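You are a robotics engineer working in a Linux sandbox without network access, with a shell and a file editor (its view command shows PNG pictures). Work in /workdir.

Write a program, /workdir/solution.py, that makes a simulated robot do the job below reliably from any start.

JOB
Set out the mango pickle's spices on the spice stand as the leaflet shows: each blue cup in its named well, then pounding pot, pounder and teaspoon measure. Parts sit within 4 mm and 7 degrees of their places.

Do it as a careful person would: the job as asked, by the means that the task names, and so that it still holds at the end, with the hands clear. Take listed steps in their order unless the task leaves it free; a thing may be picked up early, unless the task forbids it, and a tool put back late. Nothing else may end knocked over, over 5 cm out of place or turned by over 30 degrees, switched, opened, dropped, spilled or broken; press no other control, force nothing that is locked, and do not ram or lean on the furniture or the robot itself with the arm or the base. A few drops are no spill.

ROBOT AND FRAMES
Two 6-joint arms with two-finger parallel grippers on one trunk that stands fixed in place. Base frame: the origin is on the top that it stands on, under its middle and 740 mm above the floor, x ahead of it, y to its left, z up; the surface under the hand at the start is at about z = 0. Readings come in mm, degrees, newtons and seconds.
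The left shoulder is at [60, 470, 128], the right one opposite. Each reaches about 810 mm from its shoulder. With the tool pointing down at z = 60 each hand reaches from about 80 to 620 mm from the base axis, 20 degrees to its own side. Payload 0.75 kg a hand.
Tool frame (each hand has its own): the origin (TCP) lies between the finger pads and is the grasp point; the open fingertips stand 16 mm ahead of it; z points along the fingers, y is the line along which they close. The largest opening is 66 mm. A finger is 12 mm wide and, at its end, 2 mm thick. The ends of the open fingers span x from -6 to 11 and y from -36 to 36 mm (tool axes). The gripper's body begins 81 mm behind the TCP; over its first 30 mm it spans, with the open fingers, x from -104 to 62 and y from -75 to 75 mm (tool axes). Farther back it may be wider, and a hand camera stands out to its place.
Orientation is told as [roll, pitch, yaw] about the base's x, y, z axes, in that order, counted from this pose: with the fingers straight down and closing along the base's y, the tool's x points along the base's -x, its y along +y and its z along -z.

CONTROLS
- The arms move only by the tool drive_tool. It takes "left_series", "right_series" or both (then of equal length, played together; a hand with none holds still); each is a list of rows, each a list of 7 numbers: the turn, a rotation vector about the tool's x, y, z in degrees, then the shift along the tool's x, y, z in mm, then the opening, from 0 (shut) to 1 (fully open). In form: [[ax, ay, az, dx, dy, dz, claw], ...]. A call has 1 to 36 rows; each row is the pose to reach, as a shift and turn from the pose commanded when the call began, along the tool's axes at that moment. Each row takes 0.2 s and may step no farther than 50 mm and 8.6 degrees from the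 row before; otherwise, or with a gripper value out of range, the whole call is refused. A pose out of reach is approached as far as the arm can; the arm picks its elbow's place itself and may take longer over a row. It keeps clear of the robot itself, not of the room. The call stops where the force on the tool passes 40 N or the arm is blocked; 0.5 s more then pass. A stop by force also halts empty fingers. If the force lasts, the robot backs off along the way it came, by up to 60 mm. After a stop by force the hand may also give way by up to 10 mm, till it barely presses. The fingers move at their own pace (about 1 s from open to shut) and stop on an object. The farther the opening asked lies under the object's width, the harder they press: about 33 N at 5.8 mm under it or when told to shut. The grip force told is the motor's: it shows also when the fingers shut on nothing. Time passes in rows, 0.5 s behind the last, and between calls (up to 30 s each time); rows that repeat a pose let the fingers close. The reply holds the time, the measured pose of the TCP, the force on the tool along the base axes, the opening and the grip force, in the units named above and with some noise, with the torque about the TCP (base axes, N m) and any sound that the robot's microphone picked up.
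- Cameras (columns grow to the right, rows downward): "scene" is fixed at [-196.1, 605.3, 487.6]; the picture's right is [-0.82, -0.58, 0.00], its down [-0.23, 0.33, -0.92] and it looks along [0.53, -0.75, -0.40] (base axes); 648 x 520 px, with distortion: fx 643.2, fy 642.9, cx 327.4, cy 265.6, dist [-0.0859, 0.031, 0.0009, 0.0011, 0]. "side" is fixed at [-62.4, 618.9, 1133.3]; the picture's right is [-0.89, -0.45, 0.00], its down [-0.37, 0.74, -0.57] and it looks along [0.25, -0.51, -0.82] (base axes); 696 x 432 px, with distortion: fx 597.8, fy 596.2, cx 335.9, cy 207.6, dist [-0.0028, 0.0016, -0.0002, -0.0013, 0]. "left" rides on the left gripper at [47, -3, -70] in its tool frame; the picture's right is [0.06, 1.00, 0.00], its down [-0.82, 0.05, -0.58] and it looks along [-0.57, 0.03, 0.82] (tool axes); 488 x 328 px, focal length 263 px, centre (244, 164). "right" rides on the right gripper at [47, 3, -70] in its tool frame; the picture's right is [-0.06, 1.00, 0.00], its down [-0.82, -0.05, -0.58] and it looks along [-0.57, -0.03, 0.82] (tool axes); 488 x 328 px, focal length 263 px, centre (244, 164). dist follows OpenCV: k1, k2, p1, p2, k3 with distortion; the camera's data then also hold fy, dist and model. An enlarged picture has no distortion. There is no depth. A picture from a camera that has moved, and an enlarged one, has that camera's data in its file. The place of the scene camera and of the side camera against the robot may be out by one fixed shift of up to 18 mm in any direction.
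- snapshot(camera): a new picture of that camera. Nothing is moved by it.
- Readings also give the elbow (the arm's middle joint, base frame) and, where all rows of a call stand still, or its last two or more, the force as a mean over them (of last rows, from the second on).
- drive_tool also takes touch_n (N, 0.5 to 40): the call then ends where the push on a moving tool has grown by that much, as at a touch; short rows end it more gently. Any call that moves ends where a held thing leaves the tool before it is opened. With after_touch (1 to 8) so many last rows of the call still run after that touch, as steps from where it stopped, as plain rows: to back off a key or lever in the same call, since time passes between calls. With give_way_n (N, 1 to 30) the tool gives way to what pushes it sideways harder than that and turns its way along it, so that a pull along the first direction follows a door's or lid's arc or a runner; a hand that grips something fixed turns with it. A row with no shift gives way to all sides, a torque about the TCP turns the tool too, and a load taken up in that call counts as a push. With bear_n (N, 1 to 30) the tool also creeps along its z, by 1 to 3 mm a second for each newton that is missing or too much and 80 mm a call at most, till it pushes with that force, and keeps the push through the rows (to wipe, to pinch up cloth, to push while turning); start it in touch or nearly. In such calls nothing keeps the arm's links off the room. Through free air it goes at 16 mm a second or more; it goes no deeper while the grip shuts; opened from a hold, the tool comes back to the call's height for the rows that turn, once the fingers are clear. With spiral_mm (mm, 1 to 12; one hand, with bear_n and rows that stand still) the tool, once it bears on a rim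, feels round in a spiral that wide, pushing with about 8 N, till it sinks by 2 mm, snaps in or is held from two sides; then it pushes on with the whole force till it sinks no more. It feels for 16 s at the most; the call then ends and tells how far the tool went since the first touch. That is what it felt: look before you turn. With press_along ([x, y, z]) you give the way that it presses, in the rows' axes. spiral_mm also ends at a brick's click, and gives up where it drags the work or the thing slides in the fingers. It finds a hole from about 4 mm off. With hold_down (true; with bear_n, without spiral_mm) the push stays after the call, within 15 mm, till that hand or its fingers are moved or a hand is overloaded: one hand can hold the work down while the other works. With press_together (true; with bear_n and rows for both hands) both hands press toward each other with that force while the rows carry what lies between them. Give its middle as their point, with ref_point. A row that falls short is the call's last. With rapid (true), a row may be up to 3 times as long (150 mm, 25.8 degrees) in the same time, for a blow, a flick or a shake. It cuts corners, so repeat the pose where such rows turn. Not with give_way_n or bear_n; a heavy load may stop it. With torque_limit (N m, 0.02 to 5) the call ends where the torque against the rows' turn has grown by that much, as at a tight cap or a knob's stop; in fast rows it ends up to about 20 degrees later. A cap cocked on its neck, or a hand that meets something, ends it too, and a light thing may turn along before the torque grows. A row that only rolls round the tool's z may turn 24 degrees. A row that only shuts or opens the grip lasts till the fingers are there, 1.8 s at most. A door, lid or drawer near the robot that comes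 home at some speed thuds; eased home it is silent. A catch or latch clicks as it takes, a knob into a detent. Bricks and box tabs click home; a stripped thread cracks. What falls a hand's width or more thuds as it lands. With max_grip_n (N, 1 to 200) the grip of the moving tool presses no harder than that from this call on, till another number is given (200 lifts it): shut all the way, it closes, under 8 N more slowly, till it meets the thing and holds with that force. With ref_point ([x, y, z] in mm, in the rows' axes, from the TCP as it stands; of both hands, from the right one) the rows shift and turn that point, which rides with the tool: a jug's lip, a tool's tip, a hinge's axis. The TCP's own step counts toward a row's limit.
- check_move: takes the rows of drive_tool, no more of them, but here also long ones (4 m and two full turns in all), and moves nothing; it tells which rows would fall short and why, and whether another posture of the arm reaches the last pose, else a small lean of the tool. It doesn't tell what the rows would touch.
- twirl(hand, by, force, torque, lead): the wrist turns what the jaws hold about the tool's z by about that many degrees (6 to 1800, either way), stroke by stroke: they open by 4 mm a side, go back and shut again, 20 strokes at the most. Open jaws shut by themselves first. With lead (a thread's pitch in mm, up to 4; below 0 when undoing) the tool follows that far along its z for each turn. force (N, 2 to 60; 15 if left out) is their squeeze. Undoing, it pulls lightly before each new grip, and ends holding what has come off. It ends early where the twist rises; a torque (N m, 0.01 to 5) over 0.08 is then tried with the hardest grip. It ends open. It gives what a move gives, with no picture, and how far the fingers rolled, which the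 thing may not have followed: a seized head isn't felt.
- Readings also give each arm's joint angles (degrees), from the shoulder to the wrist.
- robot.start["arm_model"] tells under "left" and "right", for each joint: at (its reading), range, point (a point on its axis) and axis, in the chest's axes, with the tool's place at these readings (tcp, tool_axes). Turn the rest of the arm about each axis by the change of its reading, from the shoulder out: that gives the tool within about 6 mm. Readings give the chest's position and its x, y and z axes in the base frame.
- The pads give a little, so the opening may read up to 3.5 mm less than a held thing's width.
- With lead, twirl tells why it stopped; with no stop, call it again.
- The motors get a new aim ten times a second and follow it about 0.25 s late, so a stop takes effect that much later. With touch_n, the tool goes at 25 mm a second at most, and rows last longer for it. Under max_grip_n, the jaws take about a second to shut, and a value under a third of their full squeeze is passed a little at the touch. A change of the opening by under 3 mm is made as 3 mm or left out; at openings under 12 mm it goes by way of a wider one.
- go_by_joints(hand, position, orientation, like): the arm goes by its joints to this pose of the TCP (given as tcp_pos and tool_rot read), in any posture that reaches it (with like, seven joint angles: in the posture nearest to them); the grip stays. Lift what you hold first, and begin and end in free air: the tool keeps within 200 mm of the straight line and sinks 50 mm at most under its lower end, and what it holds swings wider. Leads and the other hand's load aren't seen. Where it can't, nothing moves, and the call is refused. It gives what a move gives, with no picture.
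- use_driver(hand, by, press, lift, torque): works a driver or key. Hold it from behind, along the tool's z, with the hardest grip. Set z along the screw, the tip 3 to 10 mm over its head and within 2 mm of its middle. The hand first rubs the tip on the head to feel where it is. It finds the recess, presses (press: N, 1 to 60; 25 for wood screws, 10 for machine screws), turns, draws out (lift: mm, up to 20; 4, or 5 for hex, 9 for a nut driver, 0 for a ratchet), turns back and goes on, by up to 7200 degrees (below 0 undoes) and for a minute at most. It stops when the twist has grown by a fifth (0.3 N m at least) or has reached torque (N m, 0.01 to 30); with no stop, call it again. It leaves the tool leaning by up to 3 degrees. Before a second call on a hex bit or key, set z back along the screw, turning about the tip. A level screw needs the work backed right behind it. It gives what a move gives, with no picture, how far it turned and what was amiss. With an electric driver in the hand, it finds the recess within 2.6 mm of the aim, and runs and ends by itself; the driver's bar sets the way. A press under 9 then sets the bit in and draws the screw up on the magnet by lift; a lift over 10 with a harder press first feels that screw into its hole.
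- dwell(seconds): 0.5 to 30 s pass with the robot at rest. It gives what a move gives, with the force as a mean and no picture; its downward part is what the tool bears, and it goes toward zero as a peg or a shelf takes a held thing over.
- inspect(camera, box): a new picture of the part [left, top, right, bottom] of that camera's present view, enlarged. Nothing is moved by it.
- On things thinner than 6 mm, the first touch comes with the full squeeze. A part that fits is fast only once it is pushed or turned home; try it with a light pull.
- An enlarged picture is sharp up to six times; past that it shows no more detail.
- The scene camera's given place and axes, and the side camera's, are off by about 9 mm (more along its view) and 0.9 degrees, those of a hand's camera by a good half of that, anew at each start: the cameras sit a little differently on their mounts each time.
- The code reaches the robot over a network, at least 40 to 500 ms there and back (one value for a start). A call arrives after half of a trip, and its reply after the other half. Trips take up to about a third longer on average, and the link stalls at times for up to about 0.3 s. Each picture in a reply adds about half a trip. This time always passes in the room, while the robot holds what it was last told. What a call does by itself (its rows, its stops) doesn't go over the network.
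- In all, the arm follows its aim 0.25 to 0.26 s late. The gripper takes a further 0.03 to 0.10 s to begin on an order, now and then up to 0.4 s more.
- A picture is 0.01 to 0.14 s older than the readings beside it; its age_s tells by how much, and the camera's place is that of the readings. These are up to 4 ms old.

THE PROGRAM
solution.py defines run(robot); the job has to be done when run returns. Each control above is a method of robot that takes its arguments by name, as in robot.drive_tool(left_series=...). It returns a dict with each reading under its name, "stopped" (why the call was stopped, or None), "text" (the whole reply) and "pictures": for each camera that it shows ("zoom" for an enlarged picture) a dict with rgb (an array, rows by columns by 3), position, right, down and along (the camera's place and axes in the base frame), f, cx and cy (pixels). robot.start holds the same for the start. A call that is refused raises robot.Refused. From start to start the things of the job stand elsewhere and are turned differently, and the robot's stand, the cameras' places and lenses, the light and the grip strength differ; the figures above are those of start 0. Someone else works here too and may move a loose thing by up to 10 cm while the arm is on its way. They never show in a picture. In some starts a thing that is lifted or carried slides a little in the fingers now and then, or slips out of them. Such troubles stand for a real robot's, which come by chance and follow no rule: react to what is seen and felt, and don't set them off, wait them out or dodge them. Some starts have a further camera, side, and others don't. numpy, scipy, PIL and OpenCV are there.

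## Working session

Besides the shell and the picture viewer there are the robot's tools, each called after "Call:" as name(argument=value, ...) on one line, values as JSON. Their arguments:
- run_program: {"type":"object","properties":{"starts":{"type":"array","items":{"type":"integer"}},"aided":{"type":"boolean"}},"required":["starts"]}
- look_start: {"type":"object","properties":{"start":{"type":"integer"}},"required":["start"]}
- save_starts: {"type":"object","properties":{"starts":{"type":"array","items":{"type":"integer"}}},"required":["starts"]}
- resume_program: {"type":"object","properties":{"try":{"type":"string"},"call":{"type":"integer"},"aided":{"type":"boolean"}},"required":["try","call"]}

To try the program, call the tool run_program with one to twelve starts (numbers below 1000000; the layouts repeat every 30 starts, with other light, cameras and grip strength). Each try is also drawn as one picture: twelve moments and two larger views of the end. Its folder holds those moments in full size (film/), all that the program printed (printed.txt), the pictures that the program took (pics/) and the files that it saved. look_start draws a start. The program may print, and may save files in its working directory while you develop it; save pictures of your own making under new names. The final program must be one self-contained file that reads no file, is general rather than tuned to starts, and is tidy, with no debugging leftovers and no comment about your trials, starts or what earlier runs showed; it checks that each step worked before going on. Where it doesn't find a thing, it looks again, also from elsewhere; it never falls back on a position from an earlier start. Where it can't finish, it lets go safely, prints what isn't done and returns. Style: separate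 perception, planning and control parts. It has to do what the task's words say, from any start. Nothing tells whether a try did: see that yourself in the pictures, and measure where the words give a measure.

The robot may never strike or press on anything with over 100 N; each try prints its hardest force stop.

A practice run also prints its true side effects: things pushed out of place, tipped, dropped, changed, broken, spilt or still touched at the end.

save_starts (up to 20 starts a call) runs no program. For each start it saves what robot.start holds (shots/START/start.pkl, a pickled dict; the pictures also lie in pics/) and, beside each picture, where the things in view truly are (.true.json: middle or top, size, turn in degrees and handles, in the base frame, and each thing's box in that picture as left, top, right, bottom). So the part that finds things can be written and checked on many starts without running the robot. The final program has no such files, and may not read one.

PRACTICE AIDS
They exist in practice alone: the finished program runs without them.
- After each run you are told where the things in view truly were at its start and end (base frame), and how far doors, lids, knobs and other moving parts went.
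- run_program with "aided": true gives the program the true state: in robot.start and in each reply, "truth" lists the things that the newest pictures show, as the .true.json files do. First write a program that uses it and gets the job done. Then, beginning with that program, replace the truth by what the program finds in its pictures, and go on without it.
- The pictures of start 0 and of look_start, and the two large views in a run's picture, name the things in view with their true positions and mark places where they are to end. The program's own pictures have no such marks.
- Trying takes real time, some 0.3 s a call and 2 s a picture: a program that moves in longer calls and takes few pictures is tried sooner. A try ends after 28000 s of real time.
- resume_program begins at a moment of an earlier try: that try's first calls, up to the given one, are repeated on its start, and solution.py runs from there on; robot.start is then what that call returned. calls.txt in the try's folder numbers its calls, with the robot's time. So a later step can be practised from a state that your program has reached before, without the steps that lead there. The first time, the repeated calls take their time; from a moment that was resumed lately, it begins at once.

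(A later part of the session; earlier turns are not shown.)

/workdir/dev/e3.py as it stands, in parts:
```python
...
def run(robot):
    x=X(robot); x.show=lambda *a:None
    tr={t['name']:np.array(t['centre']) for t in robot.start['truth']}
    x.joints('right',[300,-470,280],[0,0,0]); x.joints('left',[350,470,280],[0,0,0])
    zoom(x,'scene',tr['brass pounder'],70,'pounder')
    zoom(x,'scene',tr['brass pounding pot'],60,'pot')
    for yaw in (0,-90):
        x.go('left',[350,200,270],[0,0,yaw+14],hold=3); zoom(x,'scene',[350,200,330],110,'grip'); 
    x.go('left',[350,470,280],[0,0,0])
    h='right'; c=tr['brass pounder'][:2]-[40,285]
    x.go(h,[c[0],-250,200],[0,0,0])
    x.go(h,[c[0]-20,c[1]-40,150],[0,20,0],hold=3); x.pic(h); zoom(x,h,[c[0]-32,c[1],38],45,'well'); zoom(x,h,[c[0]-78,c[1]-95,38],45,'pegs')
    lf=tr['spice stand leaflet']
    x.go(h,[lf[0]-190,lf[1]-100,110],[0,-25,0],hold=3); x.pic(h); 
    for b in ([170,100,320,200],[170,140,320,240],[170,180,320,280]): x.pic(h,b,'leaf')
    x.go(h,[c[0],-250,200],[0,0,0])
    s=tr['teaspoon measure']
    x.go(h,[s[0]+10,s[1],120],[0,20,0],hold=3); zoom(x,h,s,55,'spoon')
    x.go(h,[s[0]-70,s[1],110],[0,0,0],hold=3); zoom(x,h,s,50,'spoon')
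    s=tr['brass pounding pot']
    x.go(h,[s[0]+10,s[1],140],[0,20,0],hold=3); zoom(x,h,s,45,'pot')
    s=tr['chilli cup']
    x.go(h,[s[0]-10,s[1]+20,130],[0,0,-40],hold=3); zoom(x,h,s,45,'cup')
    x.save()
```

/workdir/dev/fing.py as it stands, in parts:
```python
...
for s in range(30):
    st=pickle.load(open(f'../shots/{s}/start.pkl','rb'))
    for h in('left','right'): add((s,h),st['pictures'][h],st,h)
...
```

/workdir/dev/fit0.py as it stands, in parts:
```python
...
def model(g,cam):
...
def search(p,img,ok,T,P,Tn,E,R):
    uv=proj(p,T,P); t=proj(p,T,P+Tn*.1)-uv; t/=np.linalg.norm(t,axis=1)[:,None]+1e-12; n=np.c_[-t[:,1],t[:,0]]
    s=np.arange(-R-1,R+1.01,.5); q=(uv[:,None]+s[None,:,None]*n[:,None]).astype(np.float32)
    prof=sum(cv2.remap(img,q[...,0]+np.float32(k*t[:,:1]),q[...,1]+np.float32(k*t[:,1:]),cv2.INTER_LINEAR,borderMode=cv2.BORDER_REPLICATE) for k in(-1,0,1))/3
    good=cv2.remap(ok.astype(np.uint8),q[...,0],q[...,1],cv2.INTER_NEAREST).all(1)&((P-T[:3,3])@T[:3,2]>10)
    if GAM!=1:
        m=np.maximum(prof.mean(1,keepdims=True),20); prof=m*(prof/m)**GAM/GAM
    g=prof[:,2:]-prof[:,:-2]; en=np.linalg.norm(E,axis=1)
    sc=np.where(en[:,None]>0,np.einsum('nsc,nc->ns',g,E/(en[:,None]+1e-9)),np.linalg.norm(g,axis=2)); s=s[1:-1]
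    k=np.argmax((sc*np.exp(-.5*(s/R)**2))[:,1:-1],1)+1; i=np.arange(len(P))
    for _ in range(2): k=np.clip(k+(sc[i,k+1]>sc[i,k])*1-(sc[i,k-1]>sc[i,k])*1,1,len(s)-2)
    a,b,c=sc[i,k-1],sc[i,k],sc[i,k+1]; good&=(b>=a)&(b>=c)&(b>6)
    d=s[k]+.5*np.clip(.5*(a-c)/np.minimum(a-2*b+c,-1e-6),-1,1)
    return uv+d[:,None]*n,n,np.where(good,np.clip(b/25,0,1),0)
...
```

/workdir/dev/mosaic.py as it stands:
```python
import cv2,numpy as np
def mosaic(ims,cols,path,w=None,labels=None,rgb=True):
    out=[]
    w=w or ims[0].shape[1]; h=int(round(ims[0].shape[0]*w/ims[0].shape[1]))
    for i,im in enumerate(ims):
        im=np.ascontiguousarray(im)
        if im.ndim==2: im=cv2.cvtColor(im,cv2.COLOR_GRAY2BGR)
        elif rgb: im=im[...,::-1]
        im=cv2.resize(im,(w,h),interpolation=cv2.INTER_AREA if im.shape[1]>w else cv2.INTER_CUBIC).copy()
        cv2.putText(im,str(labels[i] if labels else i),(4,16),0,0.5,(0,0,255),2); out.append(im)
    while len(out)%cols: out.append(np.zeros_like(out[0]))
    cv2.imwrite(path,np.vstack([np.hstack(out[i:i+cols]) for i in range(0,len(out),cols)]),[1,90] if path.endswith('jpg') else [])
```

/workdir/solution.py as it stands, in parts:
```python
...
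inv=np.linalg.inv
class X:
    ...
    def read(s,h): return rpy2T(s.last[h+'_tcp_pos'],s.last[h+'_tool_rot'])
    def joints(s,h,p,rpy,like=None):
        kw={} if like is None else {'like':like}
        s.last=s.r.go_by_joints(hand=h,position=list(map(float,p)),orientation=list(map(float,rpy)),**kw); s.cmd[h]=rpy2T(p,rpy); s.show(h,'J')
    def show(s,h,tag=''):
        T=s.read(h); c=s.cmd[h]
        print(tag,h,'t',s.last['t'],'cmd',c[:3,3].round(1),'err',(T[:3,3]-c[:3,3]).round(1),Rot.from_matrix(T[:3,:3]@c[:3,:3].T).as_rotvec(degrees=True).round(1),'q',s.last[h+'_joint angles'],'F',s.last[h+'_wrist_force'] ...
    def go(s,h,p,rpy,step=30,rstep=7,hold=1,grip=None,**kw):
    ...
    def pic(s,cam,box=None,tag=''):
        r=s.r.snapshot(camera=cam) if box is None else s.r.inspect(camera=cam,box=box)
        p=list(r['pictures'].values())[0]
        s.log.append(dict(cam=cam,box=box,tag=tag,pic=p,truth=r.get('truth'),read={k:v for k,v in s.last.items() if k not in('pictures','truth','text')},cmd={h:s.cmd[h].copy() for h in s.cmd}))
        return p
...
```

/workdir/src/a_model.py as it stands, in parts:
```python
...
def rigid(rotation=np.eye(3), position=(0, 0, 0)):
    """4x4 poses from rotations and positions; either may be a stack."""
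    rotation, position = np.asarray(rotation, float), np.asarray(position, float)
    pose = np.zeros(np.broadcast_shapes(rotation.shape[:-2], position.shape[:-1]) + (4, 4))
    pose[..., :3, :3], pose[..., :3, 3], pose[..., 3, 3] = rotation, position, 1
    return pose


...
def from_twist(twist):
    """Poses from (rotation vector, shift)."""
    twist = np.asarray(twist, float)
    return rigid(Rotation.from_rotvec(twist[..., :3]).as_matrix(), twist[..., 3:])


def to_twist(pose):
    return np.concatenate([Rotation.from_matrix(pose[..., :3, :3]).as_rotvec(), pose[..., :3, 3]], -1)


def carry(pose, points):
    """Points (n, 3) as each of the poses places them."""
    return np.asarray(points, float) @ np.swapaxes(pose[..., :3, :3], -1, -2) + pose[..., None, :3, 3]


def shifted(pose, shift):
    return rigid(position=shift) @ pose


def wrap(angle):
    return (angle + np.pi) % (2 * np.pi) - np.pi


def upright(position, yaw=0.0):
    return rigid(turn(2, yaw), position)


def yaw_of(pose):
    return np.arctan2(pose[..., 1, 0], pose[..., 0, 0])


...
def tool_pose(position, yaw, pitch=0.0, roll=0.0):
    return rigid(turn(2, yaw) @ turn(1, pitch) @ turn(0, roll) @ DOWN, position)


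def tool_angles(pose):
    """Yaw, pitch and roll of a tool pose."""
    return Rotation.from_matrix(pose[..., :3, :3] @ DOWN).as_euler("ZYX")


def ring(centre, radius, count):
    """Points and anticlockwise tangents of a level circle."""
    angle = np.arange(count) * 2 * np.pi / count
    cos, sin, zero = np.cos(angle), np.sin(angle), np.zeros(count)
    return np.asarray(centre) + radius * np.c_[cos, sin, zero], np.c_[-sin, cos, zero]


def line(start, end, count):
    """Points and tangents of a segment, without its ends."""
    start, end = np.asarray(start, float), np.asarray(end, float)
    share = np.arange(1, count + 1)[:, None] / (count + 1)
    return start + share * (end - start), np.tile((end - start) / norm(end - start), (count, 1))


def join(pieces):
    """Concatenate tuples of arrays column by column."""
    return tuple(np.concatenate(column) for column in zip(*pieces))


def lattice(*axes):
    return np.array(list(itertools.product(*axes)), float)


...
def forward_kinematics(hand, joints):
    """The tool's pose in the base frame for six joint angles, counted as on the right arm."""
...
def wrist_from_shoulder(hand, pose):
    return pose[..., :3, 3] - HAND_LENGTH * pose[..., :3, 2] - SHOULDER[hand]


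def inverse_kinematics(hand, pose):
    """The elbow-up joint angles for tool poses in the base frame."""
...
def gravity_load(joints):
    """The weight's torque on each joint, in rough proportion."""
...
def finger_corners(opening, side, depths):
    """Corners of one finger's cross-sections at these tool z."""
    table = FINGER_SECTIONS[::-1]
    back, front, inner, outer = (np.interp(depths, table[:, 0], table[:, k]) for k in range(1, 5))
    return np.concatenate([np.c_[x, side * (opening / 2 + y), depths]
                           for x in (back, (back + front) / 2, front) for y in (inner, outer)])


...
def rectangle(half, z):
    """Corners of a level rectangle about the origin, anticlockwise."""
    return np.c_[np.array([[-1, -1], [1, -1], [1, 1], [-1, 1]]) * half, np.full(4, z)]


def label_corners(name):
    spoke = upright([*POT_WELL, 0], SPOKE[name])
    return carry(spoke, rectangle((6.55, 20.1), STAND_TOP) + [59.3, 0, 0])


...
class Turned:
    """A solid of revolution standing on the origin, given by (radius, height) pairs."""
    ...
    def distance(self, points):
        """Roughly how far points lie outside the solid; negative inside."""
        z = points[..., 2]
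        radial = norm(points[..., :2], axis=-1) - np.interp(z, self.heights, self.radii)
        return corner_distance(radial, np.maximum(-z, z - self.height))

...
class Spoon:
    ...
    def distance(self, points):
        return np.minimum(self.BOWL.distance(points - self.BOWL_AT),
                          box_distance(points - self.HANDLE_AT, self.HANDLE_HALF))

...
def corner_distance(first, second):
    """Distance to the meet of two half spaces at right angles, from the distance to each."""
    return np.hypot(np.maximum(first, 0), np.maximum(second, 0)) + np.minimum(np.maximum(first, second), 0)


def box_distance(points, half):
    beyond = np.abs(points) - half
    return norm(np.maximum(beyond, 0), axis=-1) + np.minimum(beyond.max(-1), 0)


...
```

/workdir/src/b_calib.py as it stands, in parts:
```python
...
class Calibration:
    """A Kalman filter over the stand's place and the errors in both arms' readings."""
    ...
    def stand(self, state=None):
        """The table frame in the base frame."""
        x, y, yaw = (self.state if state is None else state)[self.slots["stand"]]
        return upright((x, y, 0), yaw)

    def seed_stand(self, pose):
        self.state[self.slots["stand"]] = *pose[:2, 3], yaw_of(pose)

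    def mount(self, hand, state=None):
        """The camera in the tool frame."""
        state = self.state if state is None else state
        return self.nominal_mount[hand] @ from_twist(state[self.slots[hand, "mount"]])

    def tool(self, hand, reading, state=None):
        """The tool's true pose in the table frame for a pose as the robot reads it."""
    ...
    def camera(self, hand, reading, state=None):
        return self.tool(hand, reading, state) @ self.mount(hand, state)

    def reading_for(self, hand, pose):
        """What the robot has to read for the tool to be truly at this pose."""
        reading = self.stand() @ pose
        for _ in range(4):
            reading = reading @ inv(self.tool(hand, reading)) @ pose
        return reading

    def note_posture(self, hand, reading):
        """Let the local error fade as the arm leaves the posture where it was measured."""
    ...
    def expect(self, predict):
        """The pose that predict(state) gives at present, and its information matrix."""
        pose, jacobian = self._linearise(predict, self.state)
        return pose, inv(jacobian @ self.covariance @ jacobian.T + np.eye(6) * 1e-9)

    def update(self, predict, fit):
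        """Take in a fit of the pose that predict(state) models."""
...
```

```bash
cd /workdir/src; cat > c1_view.py <<'E'


# ======================================================================================
# Perception: fitting the models to the hand cameras' pictures
# ======================================================================================

class View:
    """One picture of a hand camera, with the readings that go with it."""

    def __init__(self, hand, picture, reading, opening):
        self.hand, self.reading, self.opening = hand, reading, opening
        self.rgb = cv2.GaussianBlur(picture["rgb"].astype(np.float32), (0, 0), 0.6)
        self.focal, self.centre = picture["f"], np.array([picture["cx"], picture["cy"]]) - 0.5
        self.frame = np.pad(np.ones(np.subtract(self.rgb.shape[:2], 4), np.uint8), 2)
        self.free = self.frame  # the pixels that the fingers leave free
        self.pose = None  # the camera in the table frame

    def project(self, pose, points):
        """Pixels of an object's points, for its pose in the camera's frame."""
        local = carry(pose, points)
        return self.centre + self.focal * local[..., :2] / np.maximum(local[..., 2:], 1.0)

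    def pixels(self, points):
        """Pixels of points in the table frame."""
        return self.project(inv(self.pose), points)

    def ground(self, pixels, height):
        """Where the rays through these pixels meet a level plane."""
        rays = np.c_[(pixels - self.centre) / self.focal, np.ones(len(pixels))] @ self.pose[:3, :3].T
        return self.pose[:3, 3] + rays * (height - self.pose[2, 3]) / np.minimum(rays[:, 2:], -1e-3)

    def cover(self, pose, hulls, margin):
        """The pixels that these convex bodies cover, grown by a margin in mm."""
        mask = np.zeros_like(self.frame)
        for hull in hulls:
            depth = carry(pose, hull)[:, 2]
            if depth.min() > 1:
                outline = cv2.convexHull(self.project(pose, hull).round().astype(np.int32))
                cv2.fillConvexPoly(mask, outline, 1)
                cv2.polylines(mask, [outline], True, 1, 1 + int(2 * margin * self.focal / depth.max()))
        return mask

    def free_of(self, parts, margin=3.0):
        """The pixels that show neither the fingers nor these parts."""
        free = self.free.copy()
        for part in parts:
            free[self.cover(inv(self.pose) @ part.pose, part.shape.hulls(), margin) > 0] = 0
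        return free

    def mask_fingers(self, mount):
        hulls = [finger_corners(self.opening, side, FINGER_SECTIONS[k:k + 2, 0])
                 for side in (-1, 1) for k in range(len(FINGER_SECTIONS) - 1)]
        self.free = self.frame & ~self.cover(inv(mount), hulls, 1.0)


def sample(image, pixels, interpolation=cv2.INTER_LINEAR):
    """An image's values at pixels (..., 2); zero outside it."""
    flat = np.clip(pixels.reshape(-1, 2), -9999, 9999).astype(np.float32)
    grid = np.resize(flat, (len(flat) // 1024 + 1, 1024, 2))
    values = cv2.remap(image, grid, None, interpolation)
    return values.reshape(-1, *image.shape[2:])[:len(flat)].reshape(pixels.shape[:-1] + image.shape[2:])


def shows(mask, pixels):
    return sample(mask, pixels, cv2.INTER_NEAREST) > 0


def edge_set(curve, step=(0, 0, 0), weight=1.0):
    """Model edges: points, tangents, the colour change towards the tangent's right, weights."""
    points, tangents = curve
    return points, tangents, np.tile(np.asarray(step, float), (len(points), 1)), np.full(len(points), weight)


def find_edges(image, pixels, normals, steps, reach):
    """Offset along each normal to the best matching edge, and how clear that edge is (0 to 1)."""
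    offsets = np.arange(-reach - 1, reach + 1.01, 0.5)
    probes = pixels[:, None] + offsets[:, None] * normals[:, None]
    sideways = normals[:, None, ::-1] * [1, -1]
    profile = sum(sample(image, probes + k * sideways) for k in (-1, 0, 1)) / 3
    level = np.maximum(profile.mean(1, keepdims=True), 20)
    profile = level * (profile / level) ** 2.2 / 2.2  # undo the camera's gamma
    slope, offsets = profile[:, 2:] - profile[:, :-2], offsets[1:-1]
    size = norm(steps, axis=1, keepdims=True)
    score = np.where(size > 0, np.einsum("nsc,nc->ns", slope, steps / (size + 1e-9)), norm(slope, axis=2))
    rows, peak = np.arange(len(pixels)), np.argmax((score * np.exp(-0.5 * (offsets / reach) ** 2))[:, 1:-1], 1) + 1
    for _ in range(2):
        uphill = np.argmax([score[rows, peak + k] for k in (-1, 0, 1)], 0) - 1
        peak = np.clip(peak + uphill, 1, len(offsets) - 2)
    before, top, after = (score[rows, peak + k] for k in (-1, 0, 1))
    offset = offsets[peak] + 0.5 * np.clip(0.5 * (before - after) / np.minimum(before - 2 * top + after, -1e-6), -1, 1)
    return offset, np.where((top >= before) & (top >= after) & (top > 5), np.clip(top / 25, 0, 1), 0)


@dataclass
class Fit:
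    """A pose in the camera's frame, with what the picture alone tells about it."""
    pose: np.ndarray
    information: np.ndarray
    gradient: np.ndarray
    seen: float  # the summed weight of the model edges in view
    matched: float  # and of those that the picture bears out

    @property
    def support(self):
        return self.matched / max(self.seen, 1.0)


def fit_edges(view, image, free, model, pose, prior, reaches):
    """Move a model's edges onto the picture's, searching less far each round.

    model(eye) gives the edges to be seen from a point in the model's frame;
    prior is the expected pose with its information matrix.
    """
    fit = Fit(pose, np.zeros((6, 6)), np.zeros(6), 0.0, 0.0)
    for reach in reaches:
        edges = model(inv(pose)[:3, 3])
        pixels = view.project(pose, edges[0])
        normals = (view.project(pose, edges[0] + 0.1 * edges[1]) - pixels)[:, ::-1] * [-1, 1]
        normals /= norm(normals, axis=1, keepdims=True) + 1e-12
        inside = np.all([shows(free, pixels + k * reach * normals) for k in (-1, 0, 1)], 0)
        if inside.sum() < 6:
            continue
        points, steps, weights, normals = edges[0][inside], edges[2][inside], edges[3][inside], normals[inside]
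        offsets, clarity = find_edges(image, pixels[inside], normals, steps, reach)
        found = pixels[inside] + offsets[:, None] * normals
        for _ in range(4):
            local = carry(pose, points)
            miss = ((view.project(pose, points) - found) * normals).sum(1)
            pull = np.c_[normals, -(normals * local[:, :2]).sum(1) / local[:, 2]] * view.focal / local[:, 2:]
            pull = pull @ pose[:3, :3]
            jacobian = np.c_[np.cross(points, pull), pull]
            trust = weights * clarity / (1 + (miss / (0.25 * reach)) ** 2) / (0.3 * reach) ** 2
            fit = Fit(pose, jacobian.T @ (trust[:, None] * jacobian), jacobian.T @ (trust * miss),
                      weights.sum(), weights[(clarity > 0) & (np.abs(miss) < 1.0)].sum())
            gradient = fit.gradient + prior[1] @ to_twist(inv(prior[0]) @ pose)
            pose = pose @ from_twist(-np.linalg.solve(fit.information + prior[1], gradient))
    return fit


# ---- The fingers tell how the camera sits on the hand ---------------------------------

def nominal_mount(picture, reading):
    axes = Rotation.from_matrix(np.transpose([picture["right"], picture["down"], picture["along"]]))
    return inv(reading) @ rigid(axes.as_matrix(), picture["position"])


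def fit_fingers(view, prior):
    """The tool's pose in the camera's frame, from the fingers' outlines."""
    outline = [((14.26, 14.8, -14), (8.1, 2.17, 15.95), 14), ((7, 0, 16.2), (-1.75, -0.15, 15.9), 5),
               ((-1.75, -0.15, 15.9), (-16.25, 3.9, -24), 14)]
    pieces = []
    for side, (start, end, count) in itertools.product((-1, 1), outline):
        points, tangents = line(*((np.array([start, end]) + [0, view.opening / 2, 0]) * [1, side, 1]), count)
        pieces.append(edge_set((points, side * tangents), (1, 1, 1)))
    return fit_edges(view, view.rgb, view.frame, lambda eye: join(pieces), prior[0], prior,
                     (30, 30, 20, 20, 12, 12, 8, 5, 3, 2))


# ---- The stand -----------------------------------------------------------------------

def _printed_edges():
    pieces = [edge_set(ring((*POT_WELL, STAND_TOP), 29.2, 48), weight=0.2),
              edge_set(ring((*POUNDER_HOLE, STAND_TOP), 12.8, 24), weight=0.2)]
    for name in SPICES:
        corners = label_corners(name)
        pieces += [edge_set(line(corners[k], corners[(k + 1) % 4], (4, 13)[k % 2]), WOOD - LABEL_COLOUR[name])
                   for k in range(4)]
        pieces.append(edge_set(ring((*WELLS[name], STAND_TOP), 26.4, 48), weight=0.2))
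    return join(pieces)


PRINTED_EDGES = _printed_edges()


def stand_edges(eye):
    """The labels, the wells and the stand's outline against the work board."""
    pieces, corners = [PRINTED_EDGES], rectangle(STAND_HALF, STAND_TOP)
    for start, end in zip(corners, np.roll(corners, -1, 0)):
        drop = [0, 0, BOARD_TOP - STAND_TOP] if np.cross(end - start, [0, 0, 1]) @ (eye - start) > 0 else 0
        pieces.append(edge_set(line(start + drop, end + drop, 40), WHITE - WOOD, 0.5))
    return join(pieces)


def fit_stand(view, free, pose, prior):
    return fit_edges(view, view.rgb, free, stand_edges, pose, prior, (10, 8, 5, 3, 2, 2))


class StandFinder:
    """Finds the stand in a picture from above, where the camera's pose is only roughly known."""
    CELL = 2.0

    def __init__(self):
        plan = np.full((130, 166, 3), WHITE, np.float32)
        plan[:5] = plan[-5:] = WOOD
        middle = np.array(plan.shape[1::-1]) / 2 - 0.5
        for corners, colour in [(rectangle(STAND_HALF, 0), WOOD)] + [(label_corners(n), LABEL_COLOUR[n]) for n in SPICES]:
            outline = np.round(16 * (corners[:, 1::-1] / self.CELL + middle)).astype(np.int32)
            cv2.fillConvexPoly(plan, outline, colour.tolist(), shift=4)
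        self.templates = {}
        for degrees in range(-12, 13, 3):
            turned = cv2.warpAffine(plan, cv2.getRotationMatrix2D(middle, degrees, 1), plan.shape[1::-1],
                                    borderMode=cv2.BORDER_REPLICATE)
            self.templates[degrees * DEG] = self._contrast(turned, np.ones(plan.shape[:2]))

    def _contrast(self, image, known):
        logs, known = np.log(image + 10), known.astype(np.float32)[..., None]
        layers = np.dstack([logs.mean(2), -2 * np.diff(logs, axis=2)]) * known
        fine, broad = (cv2.GaussianBlur(layers, (0, 0), width / self.CELL)
                       / (cv2.GaussianBlur(known, (0, 0), width / self.CELL)[..., None] + 1e-4) for width in (2.5, 9))
        return np.tanh(4 * (fine - broad) * known)

    def _match(self, view, free, pose, span):
        """The stand's pose in the camera's frame, sought in the plane of its top as pose has it."""
        size = np.array(self.templates[0].shape[:2])
        xs, ys = ((np.arange(n) - (n - 1) / 2) * self.CELL for n in size + 2 * int(span / self.CELL))
        pixels = view.project(pose, np.stack(np.broadcast_arrays(xs[:, None], ys, STAND_TOP), -1))
        plan = self._contrast(sample(view.rgb, pixels), shows(free, pixels))
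        scores = np.array([cv2.matchTemplate(plan, template, cv2.TM_CCORR) for template in self.templates.values()])
        best, *cell = np.unravel_index(scores.argmax(), scores.shape)
        shift = (cell - (np.array(scores.shape[1:]) - 1) / 2) * self.CELL
        return pose @ upright((*shift, 0), list(self.templates)[best])

    def find(self, view, free, pose, span):
        """The best fit within span of the expected pose, or None."""
        best, loose = None, np.diag([100.0] * 3 + [1e-3] * 3)
        for lean in sorted(lattice((0, 4, -4), (0, 4, -4), (0,)), key=norm):
            start = self._match(view, free, from_twist(np.r_[lean * DEG, 0, 0, 0]) @ pose, span)
            fit = fit_stand(view, free, start, (start, loose))
            if fit.matched > 70 and fit.support > (best.support if best else 0.55):
                best = fit
                if best.support > 0.7:
                    break
        return best
E
cat > d_plan.py <<'E'


# ======================================================================================
# Planning: clearance, postures, viewpoints, grasps and routes
# ======================================================================================

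GRIPPER_BODY = np.vstack([lattice((-24, 0, 24), np.linspace(-78, 78, 9), (-74,)),
                          lattice((38, 66), (-14, 14), (-58, -85)),
                          lattice((-45, -65), (-30, 0, 30), (-92,)),
                          lattice((-85, -104, -120), (-35, 0, 35), (-88, -150)),
                          lattice((-45, 45), (-45, 45), (-150, -215))])
FINGER_DEPTHS = np.array([16, 10, 4, -2, -8, -14, -23, -33, -42, -52])
POSTS = [(Turned([(52, 0), (52, 60), (40, 61), (40, 110), (22, 111), (22, 220)]), (0, 0, 0)),
         (Turned([(75, 0), (75, 170)]), (60, 470, 0)), (Turned([(75, 0), (75, 170)]), (60, -470, 0))]


def hand_points(opening):
    return np.vstack([GRIPPER_BODY] + [finger_corners(opening, side, FINGER_DEPTHS) for side in (-1, 1)])


def beyond(value, limit, scale):
    return (np.maximum(value - limit, 0) / scale) ** 2


@dataclass
class Hop:
    """One pick and place: the hand, how it holds the part, and where it sets it down."""
    cost: float
    hand: str
    hold: np.ndarray  # the tool in the part's frame
    place: np.ndarray


class Planner:
    """Chooses tool poses, all in the table frame, for the scene as it is known."""
    YAWS = np.arange(36) * 10 * DEG
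    PITCHES = np.arange(-30, 31, 10) * DEG

    def __init__(self, calibration, scene):
        self.calibration, self.scene = calibration, scene

    # ---- Costs ----

    def gaps(self, tools, points, ignore=()):
        """The least distance from these points of the tool to each obstacle, for each tool pose."""
        points = carry(tools, points)
        x, z = points[..., 0], points[..., 2]
        surfaces = np.min([z, box_distance(points, [*BOARD_HALF, BOARD_TOP]),
                           box_distance(points, [*STAND_HALF, STAND_TOP])], 0)
        leaflet = corner_distance(0.88 * (138 + 0.53 * z - x), z - 275) - 8
        gaps = [surfaces, leaflet]
        gaps += [box_distance(points - [*peg, 0], [*PEG_HALF, PEG_TOP]) for peg in PEGS]
        gaps += [shape.distance(carry(self.calibration.stand(), points) - foot) - 8 for shape, foot in POSTS]
        gaps += [part.shape.distance(carry(inv(part.pose), points))
                 for part in self.scene.obstacles() if part not in ignore]
        return np.stack([gap.min(-1) for gap in gaps], -1)

    def crowding(self, tools, points, least, ignore=()):
        """A cost that grows as the hand nears things, and is infinite within the least gap."""
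        gaps = self.gaps(tools, points, ignore) - least
        return np.where(gaps.min(-1) < 0, np.inf, 8 * np.exp(-np.maximum(gaps, 0) / 3).sum(-1))

    def strain(self, hand, tools):
        """A cost that grows as the arm nears its limits, and is infinite beyond them."""
        readings = self.calibration.reading_for(hand, tools)
        span = norm(wrist_from_shoulder(hand, readings), axis=-1)
        waist, shoulder, elbow, twist, bend, roll = np.moveaxis(inverse_kinematics(hand, readings), -1, 0)
        # the right elbow must not swing out over the table's edge, where the wall is
        swing = -UPPER_ARM[2] * np.sin(shoulder) * np.sin(waist) if hand == "right" else 0 * span
        limits = [(span, 540, 590), (np.abs(waist) / DEG, 125, 160), (-shoulder / DEG, 70, 98),
                  (elbow / DEG, 155, 172), (np.abs(twist) / DEG, 45, 100), (bend / DEG, 110, 122),
                  (-bend / DEG, -35, -15), (np.abs(roll) / DEG, 135, 166), (swing, 35, 72)]
        cost = sum(4 * beyond(value, easy, hard - easy) for value, easy, hard in limits)
        return np.where(np.any([value > hard for value, _, hard in limits], 0), np.inf, cost)

    # ---- Viewpoints ----

    def viewpoint(self, hand, tool, target, distance, slant, bearing=None):
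        """The cost and tool pose of the best look at a target.

        The camera is to be about that far off, slant from the vertical, and at that
        bearing from the target if one is given.
        """
        yaw, pitch, far = lattice(self.YAWS, self.PITCHES[1:], distance * np.array([1, 1.25, 1.55, 1.9])).T
        tools = tool_pose((0, 0, 0), yaw, pitch)
        cameras = tools @ self.calibration.mount(hand)
        above_axis = np.clip(35 * DEG - pitch - slant, 0, 17 * DEG)
        sight = np.cos(above_axis)[:, None] * cameras[:, :3, 2] - np.sin(above_axis)[:, None] * cameras[:, :3, 1]
        tools[:, :3, 3] = target - far[:, None] * sight - cameras[:, :3, 3]
        cost = (self.strain(hand, tools) + self.crowding(tools, hand_points(FULL_OPENING), 18)
                + 3 * np.log(far / distance) + ((np.arccos(-sight[:, 2]) - slant) / (12 * DEG)) ** 2
                + 0.5 * (pitch / (20 * DEG)) ** 2 + 0.15 * np.abs(wrap(yaw - tool_angles(tool)[0]))
                + np.where(tools[:, 2, 3] > 290, np.inf, 0))
        if bearing is not None:
            cost += (wrap(yaw + np.pi - bearing) / (25 * DEG)) ** 2
        return cost.min(), tools[cost.argmin()]

    # ---- Routes ----

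    def _polar(self, hand, tool):
        """A tool pose as the wrist's radius and angle about the shoulder, height and three turns."""
        wrist = wrist_from_shoulder(hand, self.calibration.stand() @ tool)
        waist, (yaw, pitch, roll) = np.arctan2(wrist[1], wrist[0]), tool_angles(tool)
        last_joint = inverse_kinematics(hand, self.calibration.reading_for(hand, tool))[5]
        return np.array([norm(wrist[:2]), waist, tool[2, 3], wrap(yaw - waist + last_joint) - last_joint, pitch, roll])

    def sweep(self, hand, start, goal):
        """Tool poses from start to goal, the wrist swinging about the shoulder."""
        ends = [self._polar(hand, tool) for tool in (start, goal)]
        change = ends[1] - ends[0]
        count = 2 + int(max(norm(goal[:3, 3] - start[:3, 3]) / 8, abs(change[1] + change[3]) / (4 * DEG)))
        radius, waist, height, twist, pitch, roll = np.linspace(*ends, count).T
        tools = tool_pose((0, 0, 0), waist + twist, pitch, roll)
        wrists = SHOULDER[hand] + radius[:, None] * np.c_[np.cos(waist), np.sin(waist), np.zeros(count)]
        tools[:, :3, 3] = carry(inv(self.calibration.stand()), wrists) + HAND_LENGTH * tools[:, :3, 2]
        tools[:, 2, 3] = height
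        return tools

    def route(self, hand, start, goal, points, margin, ignore=()):
        """Poses up from start, across as low as is clear by the margin, and down to goal; or None."""
        lowest = min(start[2, 3], goal[2, 3])
        for height in np.arange(lowest, max(lowest + 1, 300), 8):
            ends = [shifted(tool, (0, 0, max(height - tool[2, 3], 0))) for tool in (start, goal)]
            across = self.sweep(hand, *ends)
            if self.gaps(across, points, ignore).min() >= margin and np.isfinite(self.strain(hand, across[1:-1])).all():
                return np.concatenate([[start], across, [goal]])
        return None
E
cat > e_control.py <<'E'


# ======================================================================================
# Control: moving soft, sticky arms to true poses
# ======================================================================================

class Unfinished(Exception):
    """A step that did not work out."""


def read_pose(reply, hand):
    roll, pitch, yaw = np.array(reply[f"{hand}_tool_rot"]) * DEG
    return tool_pose(reply[f"{hand}_tcp_pos"], yaw, pitch, roll)


class Play:
    """Learns how far each joint stays behind its command: sag, and friction against its motion."""
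    SAG = np.array([0, -1.0, -1.0, 0, 0, 0]) * DEG
    FRICTION = np.array([0.25, 0.55, 0.5, 0.15, 0.06, 0.35]) * DEG

    def __init__(self):
        self.terms = np.c_[self.SAG, np.zeros(6), self.FRICTION]
        self.covariance = np.tile(np.diag([0.5, 0.2, 0.15]) ** 2 * DEG ** 2, (6, 1, 1))

    @staticmethod
    def _causes(joints, sense):
        return np.stack(np.broadcast_arrays(gravity_load(joints), 1.0, sense), -1)

    def lag(self, joints, sense):
        return (self._causes(joints, sense) * self.terms).sum(-1)

    def sense(self, joints, lag):
        """Where within its friction each joint rests, from -1 to 1."""
        return np.clip((lag - self.lag(joints, 0)) / np.maximum(self.terms[:, 2], 1e-4), -1, 1)

    def forget(self, amount):
        """Allow for a change of posture or load."""
        self.covariance += np.diag([0.0, 1.0, 0.3]) * amount ** 2

    def learn(self, joints, sense, lag, which):
        causes = self._causes(joints, sense)
        lever = np.einsum("jab,jb->ja", self.covariance, causes)
        gain = which[:, None] * lever / ((lever * causes).sum(1, keepdims=True) + (0.03 * DEG) ** 2)
        self.terms = self.terms + gain * (lag - self.lag(joints, sense))[:, None]
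        self.terms[:, 2] = np.maximum(self.terms[:, 2], 0)
        self.covariance = self.covariance - gain[:, :, None] * lever[:, None]


class Arm:
    """One arm with its gripper and camera. Poses are true ones, in the table frame."""

    def __init__(self, robot, hand, calibration):
        self.robot, self.hand, self.calibration = robot, hand, calibration
        self.play, self.claw = Play(), 1.0
        self._take(robot.start)
        self.command = self.reading

    def _take(self, reply):
        self.reply, self.reading = reply, read_pose(reply, self.hand)
        self.opening = reply[f"{self.hand}_gripper_width"]
        self.calibration.note_posture(self.hand, self.reading)

    @property
    def pose(self):
        return self.calibration.tool(self.hand, self.reading)

    def wake(self):
        """Command a known pose just above the present one, so that later rows start from it."""
        position = self.reading[:3, 3] + [0, 0, 15]
        angles = tool_angles(self.reading)[::-1] / DEG
        self._take(self.robot.go_by_joints(hand=self.hand, position=position.tolist(), orientation=angles.tolist(),
                                           like=self.reply[f"{self.hand}_joint angles"]))
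        self.command = rigid(self.reading[:3, :3], position)

    def picture(self):
        picture = self.robot.snapshot(camera=self.hand)["pictures"][self.hand]
        return View(self.hand, picture, self.reading, self.opening)

    def _drive(self, commands, **options):
        """Send commanded poses of the base frame as rows; tells whether all of them ran."""
        for batch in np.array_split(commands, (len(commands) + 23) // 24):
            rows = np.c_[to_twist(inv(self.command) @ batch) / np.repeat([DEG, 1], 3), np.full(len(batch), self.claw)]
            self._take(self.robot.drive_tool(**{f"{self.hand}_series": rows.tolist()}, **options))
            self.command = self.reading if self.reply["stopped"] else batch[-1]
            if self.reply["stopped"]:
                return False
        return True

    @staticmethod
    def _pace(readings, stride):
        """Poses along a path, one for each row, easing in and out."""
        steps = to_twist(inv(readings[:-1]) @ readings[1:])
        lengths = np.maximum(norm(steps[:, 3:], axis=1) / stride, norm(steps[:, :3], axis=1) / (6 * DEG)) + 1e-6
        count = int(np.ceil(lengths.sum())) + 2
        speeds = np.minimum(np.minimum(np.arange(1, count + 1) / 2, np.arange(count, 0, -1) / 3), 1)
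        marks = np.interp(np.cumsum(speeds) / speeds.sum() * lengths.sum(), np.r_[0, np.cumsum(lengths)],
                          np.arange(len(readings)))
        leg = np.minimum(marks.astype(int), len(steps) - 1)
        return readings[leg] @ from_twist(steps[leg] * (marks - leg)[:, None])

    def follow(self, path, stride=30.0, in_touch=False):
        """Go through these poses, leading each joint by its play; tells whether nothing stopped it."""
        readings = np.concatenate([[self.reading], self.calibration.reading_for(self.hand, np.asarray(path))])
        start, goals = (inverse_kinematics(self.hand, poses) for poses in (self.reading, self._pace(readings, stride)))
        sense = self.play.sense(start, inverse_kinematics(self.hand, self.command) - start)
        commands, mark, driven = [], start, np.zeros(6, bool)
        for goal in goals:
            moving = np.abs(goal - mark) > 0.025 * DEG
            sense, mark = np.where(moving, np.sign(goal - mark), sense), np.where(moving, goal, mark)
            driven |= moving
            commands.append(goal + self.play.lag(goal, sense))
        if not self._drive(forward_kinematics(self.hand, np.array(commands + commands[-1:]))):
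            return False
        if not in_touch:
            joints = inverse_kinematics(self.hand, self.reading)
            self.play.forget(0.02 * DEG + min(0.004 * norm(joints - start), 0.15 * DEG))
            self.play.learn(joints, sense, commands[-1] - joints, driven)
        return True

    def settle(self, goal, tolerance=0.5, point=FINGERTIP):
        """Close in on a pose until this point of the tool is within the tolerance."""
        for _ in range(5):
            miss = inv(goal) @ self.pose
            if norm(carry(miss, [point]) - point) < tolerance and norm(to_twist(miss)[:3]) < tolerance * DEG:
                break
            if not self.follow([goal], 10):
                return False
        return True

    def set_opening(self, width, **options):
        self.claw = float(np.clip(width / FULL_OPENING, 0, 1))
        return self._drive(np.array([self.command] * 5), **options)
E
cat > ../build.py <<'E'
"""python build.py [tail.py]: joins src/*.py into solution.py; a tail (dev only) is appended."""
import glob,sys
text=''.join(open(f).read() for f in sorted(glob.glob('/workdir/src/*.py')))
open('/workdir/dev/sol.py','w').write(text)
for t in sys.argv[1:]: text+='\n\n'+open(t).read()
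open('/workdir/solution.py','w').write(text)
E
cd ..; python build.py; cat > dev/t1.py <<'E'
from sol import *
import pickle,time
np.set_printoptions(linewidth=200,suppress=True,precision=2)
bad=0
for s in range(30):
    st=pickle.load(open(f'../shots/{s}/start.pkl','rb'))
    rd={h:read_pose(st,h) for h in HANDS}
    cal=Calibration({h:nominal_mount(st['pictures'][h],rd[h]) for h in HANDS})
    for h in HANDS:
        v=View(h,st['pictures'][h],rd[h],st[h+'_gripper_width']); pr=lambda x:inv(cal.mount(h,x))
        t=time.time(); f=fit_fingers(v,cal.expect(pr)); cal.update(pr,f)
        if s<3 or f.support<.8: print(s,h,round(f.support,2),f.seen,cal.state[cal.slots[h,'mount']]/np.repeat([DEG,1],3),np.sqrt(np.diag(cal.covariance))[cal.slots[h,'mount']]/np.repeat([DEG,1],3),round(time.time()-t,3))
E
cd dev; python t1.py
```

```text
0 left 0.98 66.0 [ 0.18  0.46  0.13  5.86  1.09 -3.42] [0.21 0.25 0.06 0.45 0.32 0.15] 0.02
0 right 0.98 66.0 [-0.37  0.08  0.55  1.86  3.48  4.23] [0.18 0.2  0.05 0.34 0.26 0.12] 0.019
1 left 0.86 66.0 [ 0.02  0.49  0.36  0.38  0.85 -3.1 ] [0.24 0.26 0.06 0.47 0.35 0.14] 0.019
1 right 0.95 66.0 [ 0.28 -0.51  0.36  3.6  -0.39  3.97] [0.18 0.21 0.05 0.35 0.26 0.12] 0.019
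2 left 0.89 66.0 [-0.06  0.42 -0.15 -0.63 -0.45  0.58] [0.2  0.23 0.06 0.42 0.3  0.13] 0.02
2 right 0.86 66.0 [-0.3  -0.17  0.6  -0.66  1.9   6.43] [0.19 0.22 0.06 0.38 0.26 0.13] 0.023
20 right 0.42 66.0 [  0.04  -0.4   -0.17  -1.91   6.95 -14.21] [0.39 0.38 0.15 0.7  0.7  0.3 ] 0.018
```

```bash
cd /workdir/dev; cat > t2.py <<'E'
from sol import *
import pickle,time
from mosaic import mosaic
ims=[]
def dots(im,uv,col,k=2):
    for u in uv:
        if abs(u).max()<2000: cv2.circle(im,tuple(np.round((u+.5)*k-.5).astype(int)),1,col,-1)
D=pickle.load(open('../runs/005_start0/log.pkl','rb'))
for s,h in((20,'right'),(0,'right')):
    st=pickle.load(open(f'../shots/{s}/start.pkl','rb'))
    rd={h:read_pose(st,h) for h in HANDS}
    cal=Calibration({h:nominal_mount(st['pictures'][h],rd[h]) for h in HANDS})
    v=View(h,st['pictures'][h],rd[h],st[h+'_gripper_width']); pr=lambda x:inv(cal.mount(h,x))
    f=fit_fingers(v,cal.expect(pr)); cal.update(pr,f); v.mask_fingers(cal.mount(h))
    im=st['pictures'][h]['rgb'].copy(); im[v.free==0,1]=im[v.free==0,1]//2+60; ims.append(im)
for l in D['log']:
    if l['tag']=='finger' and l['cam']=='right':
        v=View(h,l['pic'],None,l['read']['right_gripper_width']); v.mask_fingers(cal.mount(h))
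        im=l['pic']['rgb'].copy(); im[v.free==0,1]=im[v.free==0,1]//2+60; ims.append(im)
mosaic(ims[:8],4,'../view/a.jpg',488)
E
python t2.py
```

```text
(no output)
```

View /workdir/view/a.jpg

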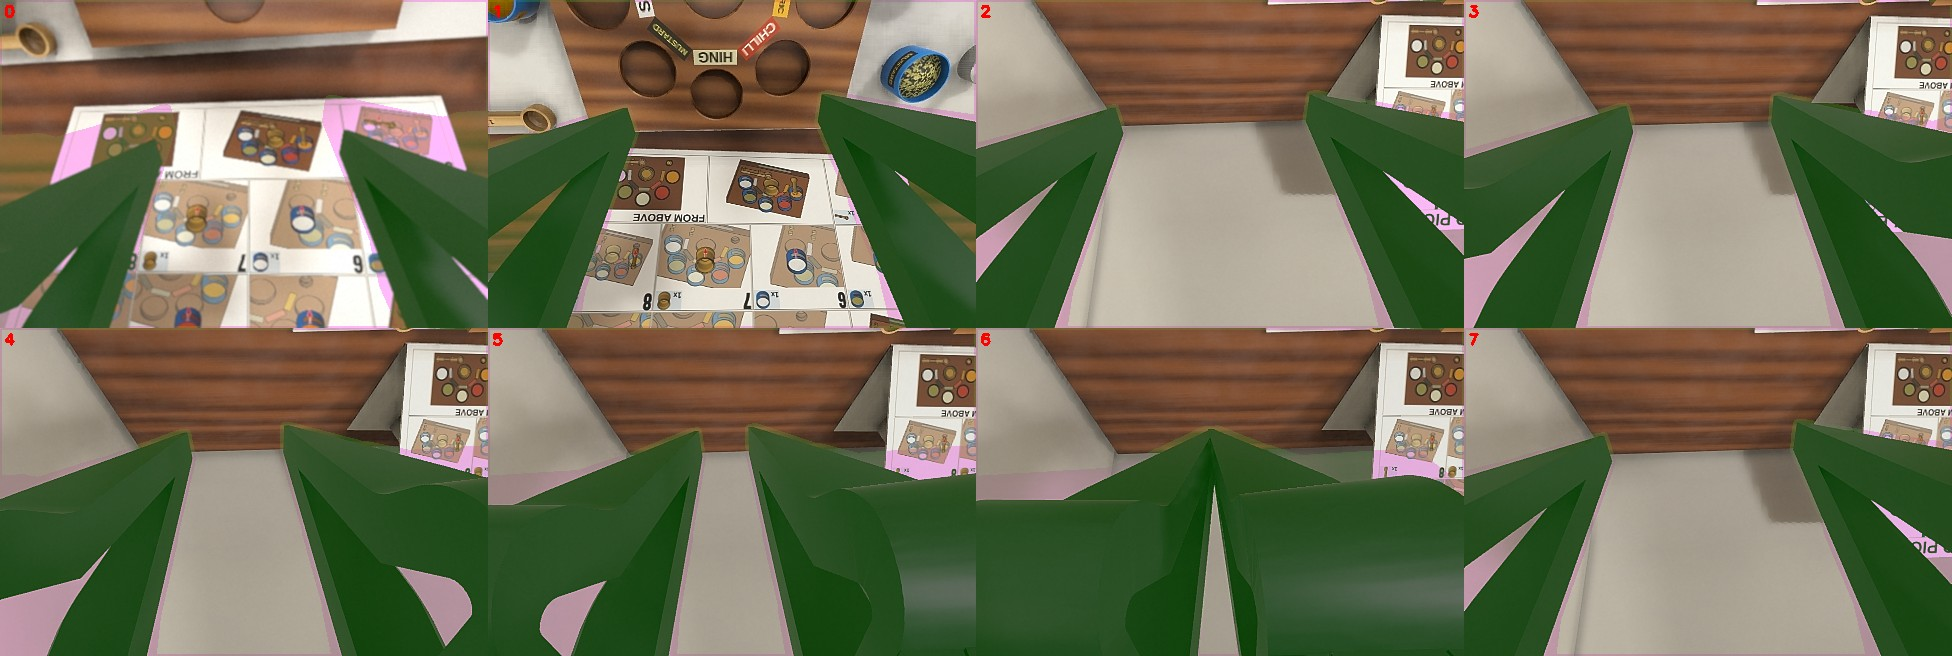

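```bash
cd /workdir/src; python - <<'E'
s=open('c1_view.py').read()
s=s.replace('''    return fit_edges(view, view.rgb, view.frame, lambda eye: join(pieces), prior[0], prior,
                     (30, 30, 20, 20, 12, 12, 8, 5, 3, 2))
''','''    fits = [fit_edges(view, view.rgb, view.frame, lambda eye: join(pieces), shifted(prior[0], shift), prior,
                      (30, 20, 20, 12, 12, 8, 5, 3, 2)) for shift in lattice((0, -7, 7), (0, -9, 9), (0,))]
    return max(fits, key=lambda fit: fit.matched)
''')
open('c1_view.py','w').write(s)
E
cat > c3_scene.py <<'E'


# ---- What is known of the scene ------------------------------------------------------

@dataclass(eq=False)
class Part:
    name: str
    shape: object
    pose: np.ndarray


class Scene:
    """Keeps the calibration and the parts' poses up to date from the pictures."""

    def __init__(self, calibration):
        self.calibration, self.finder = calibration, StandFinder()
        self.parts = {}
        self.stand_found = False

    def obstacles(self):
        return list(self.parts.values())

    def learn_mount(self, view):
        """Calibrate the camera's place on the hand; tells whether the fingers were made out."""
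        def predict(state):
            return inv(self.calibration.mount(view.hand, state))
        fit = fit_fingers(view, self.calibration.expect(predict))
        if fit.support > 0.7:
            self.calibration.update(predict, fit)
        return fit.support > 0.7

    def register(self, view):
        """Give the view its pose, corrected on the stand; tells whether the stand was made out."""
        def predict(state):
            return inv(self.calibration.camera(view.hand, view.reading, state))
        view.mask_fingers(self.calibration.mount(view.hand))
        prior = self.calibration.expect(predict)
        view.pose = inv(prior[0])
        free = view.free_of(self.obstacles())
        doubt = np.sqrt(np.trace(inv(prior[1])[3:5, 3:5]))
        if doubt < 4:
            fit = fit_stand(view, free, prior[0], prior)
        else:
            fit = self.finder.find(view, free, prior[0], min(30 + 2 * doubt, 180))
        self.last = doubt, fit, free
        found = fit is not None and fit.matched > 25 and fit.support > 0.5
        if found:
            if not self.stand_found:
                self.calibration.seed_stand(self.calibration.stand() @ view.pose @ fit.pose)
            self.calibration.update(predict, fit)
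            self.stand_found = True
        view.pose = self.calibration.camera(view.hand, view.reading)
        return found
E
cat > ../dev/rec.py <<'E'
import pickle as _pickle, time as _time
class Recorder:
    def __init__(s,robot):
        s._r=robot; s.start=robot.start; s.Refused=robot.Refused; s.calls=[]
    def __getattr__(s,n):
        def f(**k):
            r=getattr(s._r,n)(**k); s.calls.append((n,k,r))
            if r.get('stopped'): print('   STOP',len(s.calls),r['stopped'])
            return r
        return f
    def save(s,**extra): _pickle.dump(dict(start=s.start,calls=s.calls,**extra),open('log.pkl','wb'))
E
cat > ../dev/e4.py <<'E'
np.set_printoptions(linewidth=200,suppress=True,precision=2)
def run(robot):
    robot=Recorder(robot); views=[]
    try: go(robot,views)
    finally: robot.save(views=views)
def go(robot,views):
    st=robot.start
    cal=Calibration({h:nominal_mount(st['pictures'][h],read_pose(st,h)) for h in HANDS}); cal.seed_stand(upright((250,-40,0)))
    scene=Scene(cal); plan=Planner(cal,scene); arms={h:Arm(robot,h,cal) for h in HANDS}
    def base(p,yaw=0,pitch=0): return inv(cal.stand())@tool_pose(p,yaw*DEG,pitch*DEG)
    def move(a,goal):
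        path=plan.route(a.hand,a.pose,goal,hand_points(66),12)
        if path is None: print('no route',a.hand,goal[:3,3]); return False
        ok=a.follow(path); m=inv(goal)@a.pose; e=to_twist(m)/np.repeat([DEG,1],3)
        print('  move',a.hand,'miss',e,'q',a.reply[a.hand+'_joint angles']); return ok
    def look(a,tag):
        v=a.picture(); ok=scene.register(v); d,f,_=scene.last
        print('look',a.hand,tag,ok,'doubt %.1f'%d,None if f is None else (round(f.seen),round(f.support,2)),cal.state[:3])
        views.append(dict(tag=tag,hand=a.hand,call=len(robot.calls)-1,reading=v.reading,opening=v.opening,pose=v.pose,ok=ok,mount=cal.mount(a.hand),stand=cal.stand()))
        return ok
    for h,a in arms.items():
        print('mount',scene.learn_mount(View(h,st['pictures'][h],a.reading,a.opening))); a.wake()
        move(a,base((330,430*SIDE[h],250)))
    truth={}
    for h in('right','left'):
        a=arms[h]; s=SIDE[h]
        if not scene.stand_found:
            move(a,base((250,-50,260),0,20)); look(a,'first')
        for p,yaw,pitch in(((10,0,210),0,20),((-10,50*s,190),-60*s,10),((-30,-20*s,170),40*s,0),((0,170*s,230),90*s,20),((0,260*s,230),0,20),((0,330*s,230),-90*s,10)):
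            g=tool_pose(p,yaw*DEG,pitch*DEG)
            if not np.isfinite(plan.strain(h,g)): print('strain',p); continue
            if move(a,g): look(a,'survey')
        for n,k,r in [(0,0,st)]+robot.calls:
            for t in r.get('truth') or []: truth[t['name']]=t
        c=np.array(truth['brass pounder']['centre'][:2])-[40,285] if 'brass pounder' in truth else cal.state[:2]
        for t in truth.values():
            nm=[n for n in ORDER if n in t['name'].replace('pounding','')]
            if nm: scene.parts[nm[0]]=Part(nm[0],SHAPES[nm[0]],upright((*(t['centre'][:2]-c),t['foot_top_z'][0]),(t['yaw']+(180 if nm[0]=='spoon' else 90))*DEG))
        for p in list(scene.parts.values()):
            if p.pose[1,3]*s<0: continue
            tg=p.pose[:3,3]+[0,0,p.shape.height*.6]
            for dist,sl,b in((150,18,None),(160,35,yaw_of(p.pose)+np.pi)):
                cost,g=plan.viewpoint(h,a.pose,tg,dist,sl*DEG,b); print(p.name,'cost %.1f'%cost)
                if np.isfinite(cost) and move(a,g):
                    if sl==18: a.settle(g,.3); print('  settled',to_twist(inv(g)@a.pose)/np.repeat([DEG,1],3))
                    look(a,p.name)
        move(a,base((330,430*s,250)))
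        print(h,'play',a.play.terms.T/DEG,'\ncal',{k:cal.state[cal.slots[h,k]]/(DEG if k in('joints','flex') else 1) for k in('joints','flex','base')})
    print('true stand',c)
E
cd ..; python build.py dev/rec.py dev/e4.py; cd dev; python t1.py
```

```text
0 left 0.98 66.0 [ 0.18  0.45  0.13  5.86  1.08 -3.42] [0.21 0.25 0.06 0.45 0.32 0.15] 0.107
0 right 0.98 66.0 [-0.37  0.08  0.55  1.86  3.48  4.23] [0.18 0.2  0.05 0.34 0.26 0.12] 0.104
1 left 0.86 66.0 [ 0.02  0.49  0.36  0.39  0.86 -3.1 ] [0.24 0.26 0.06 0.47 0.35 0.14] 0.123
1 right 0.95 66.0 [ 0.28 -0.51  0.36  3.6  -0.39  3.97] [0.18 0.21 0.05 0.35 0.26 0.12] 0.114
2 left 0.89 66.0 [-0.06  0.42 -0.15 -0.63 -0.45  0.58] [0.2  0.23 0.06 0.42 0.3  0.13] 0.112
2 right 0.86 66.0 [-0.3  -0.18  0.6  -0.65  1.9   6.43] [0.19 0.22 0.06 0.38 0.26 0.13] 0.1
```

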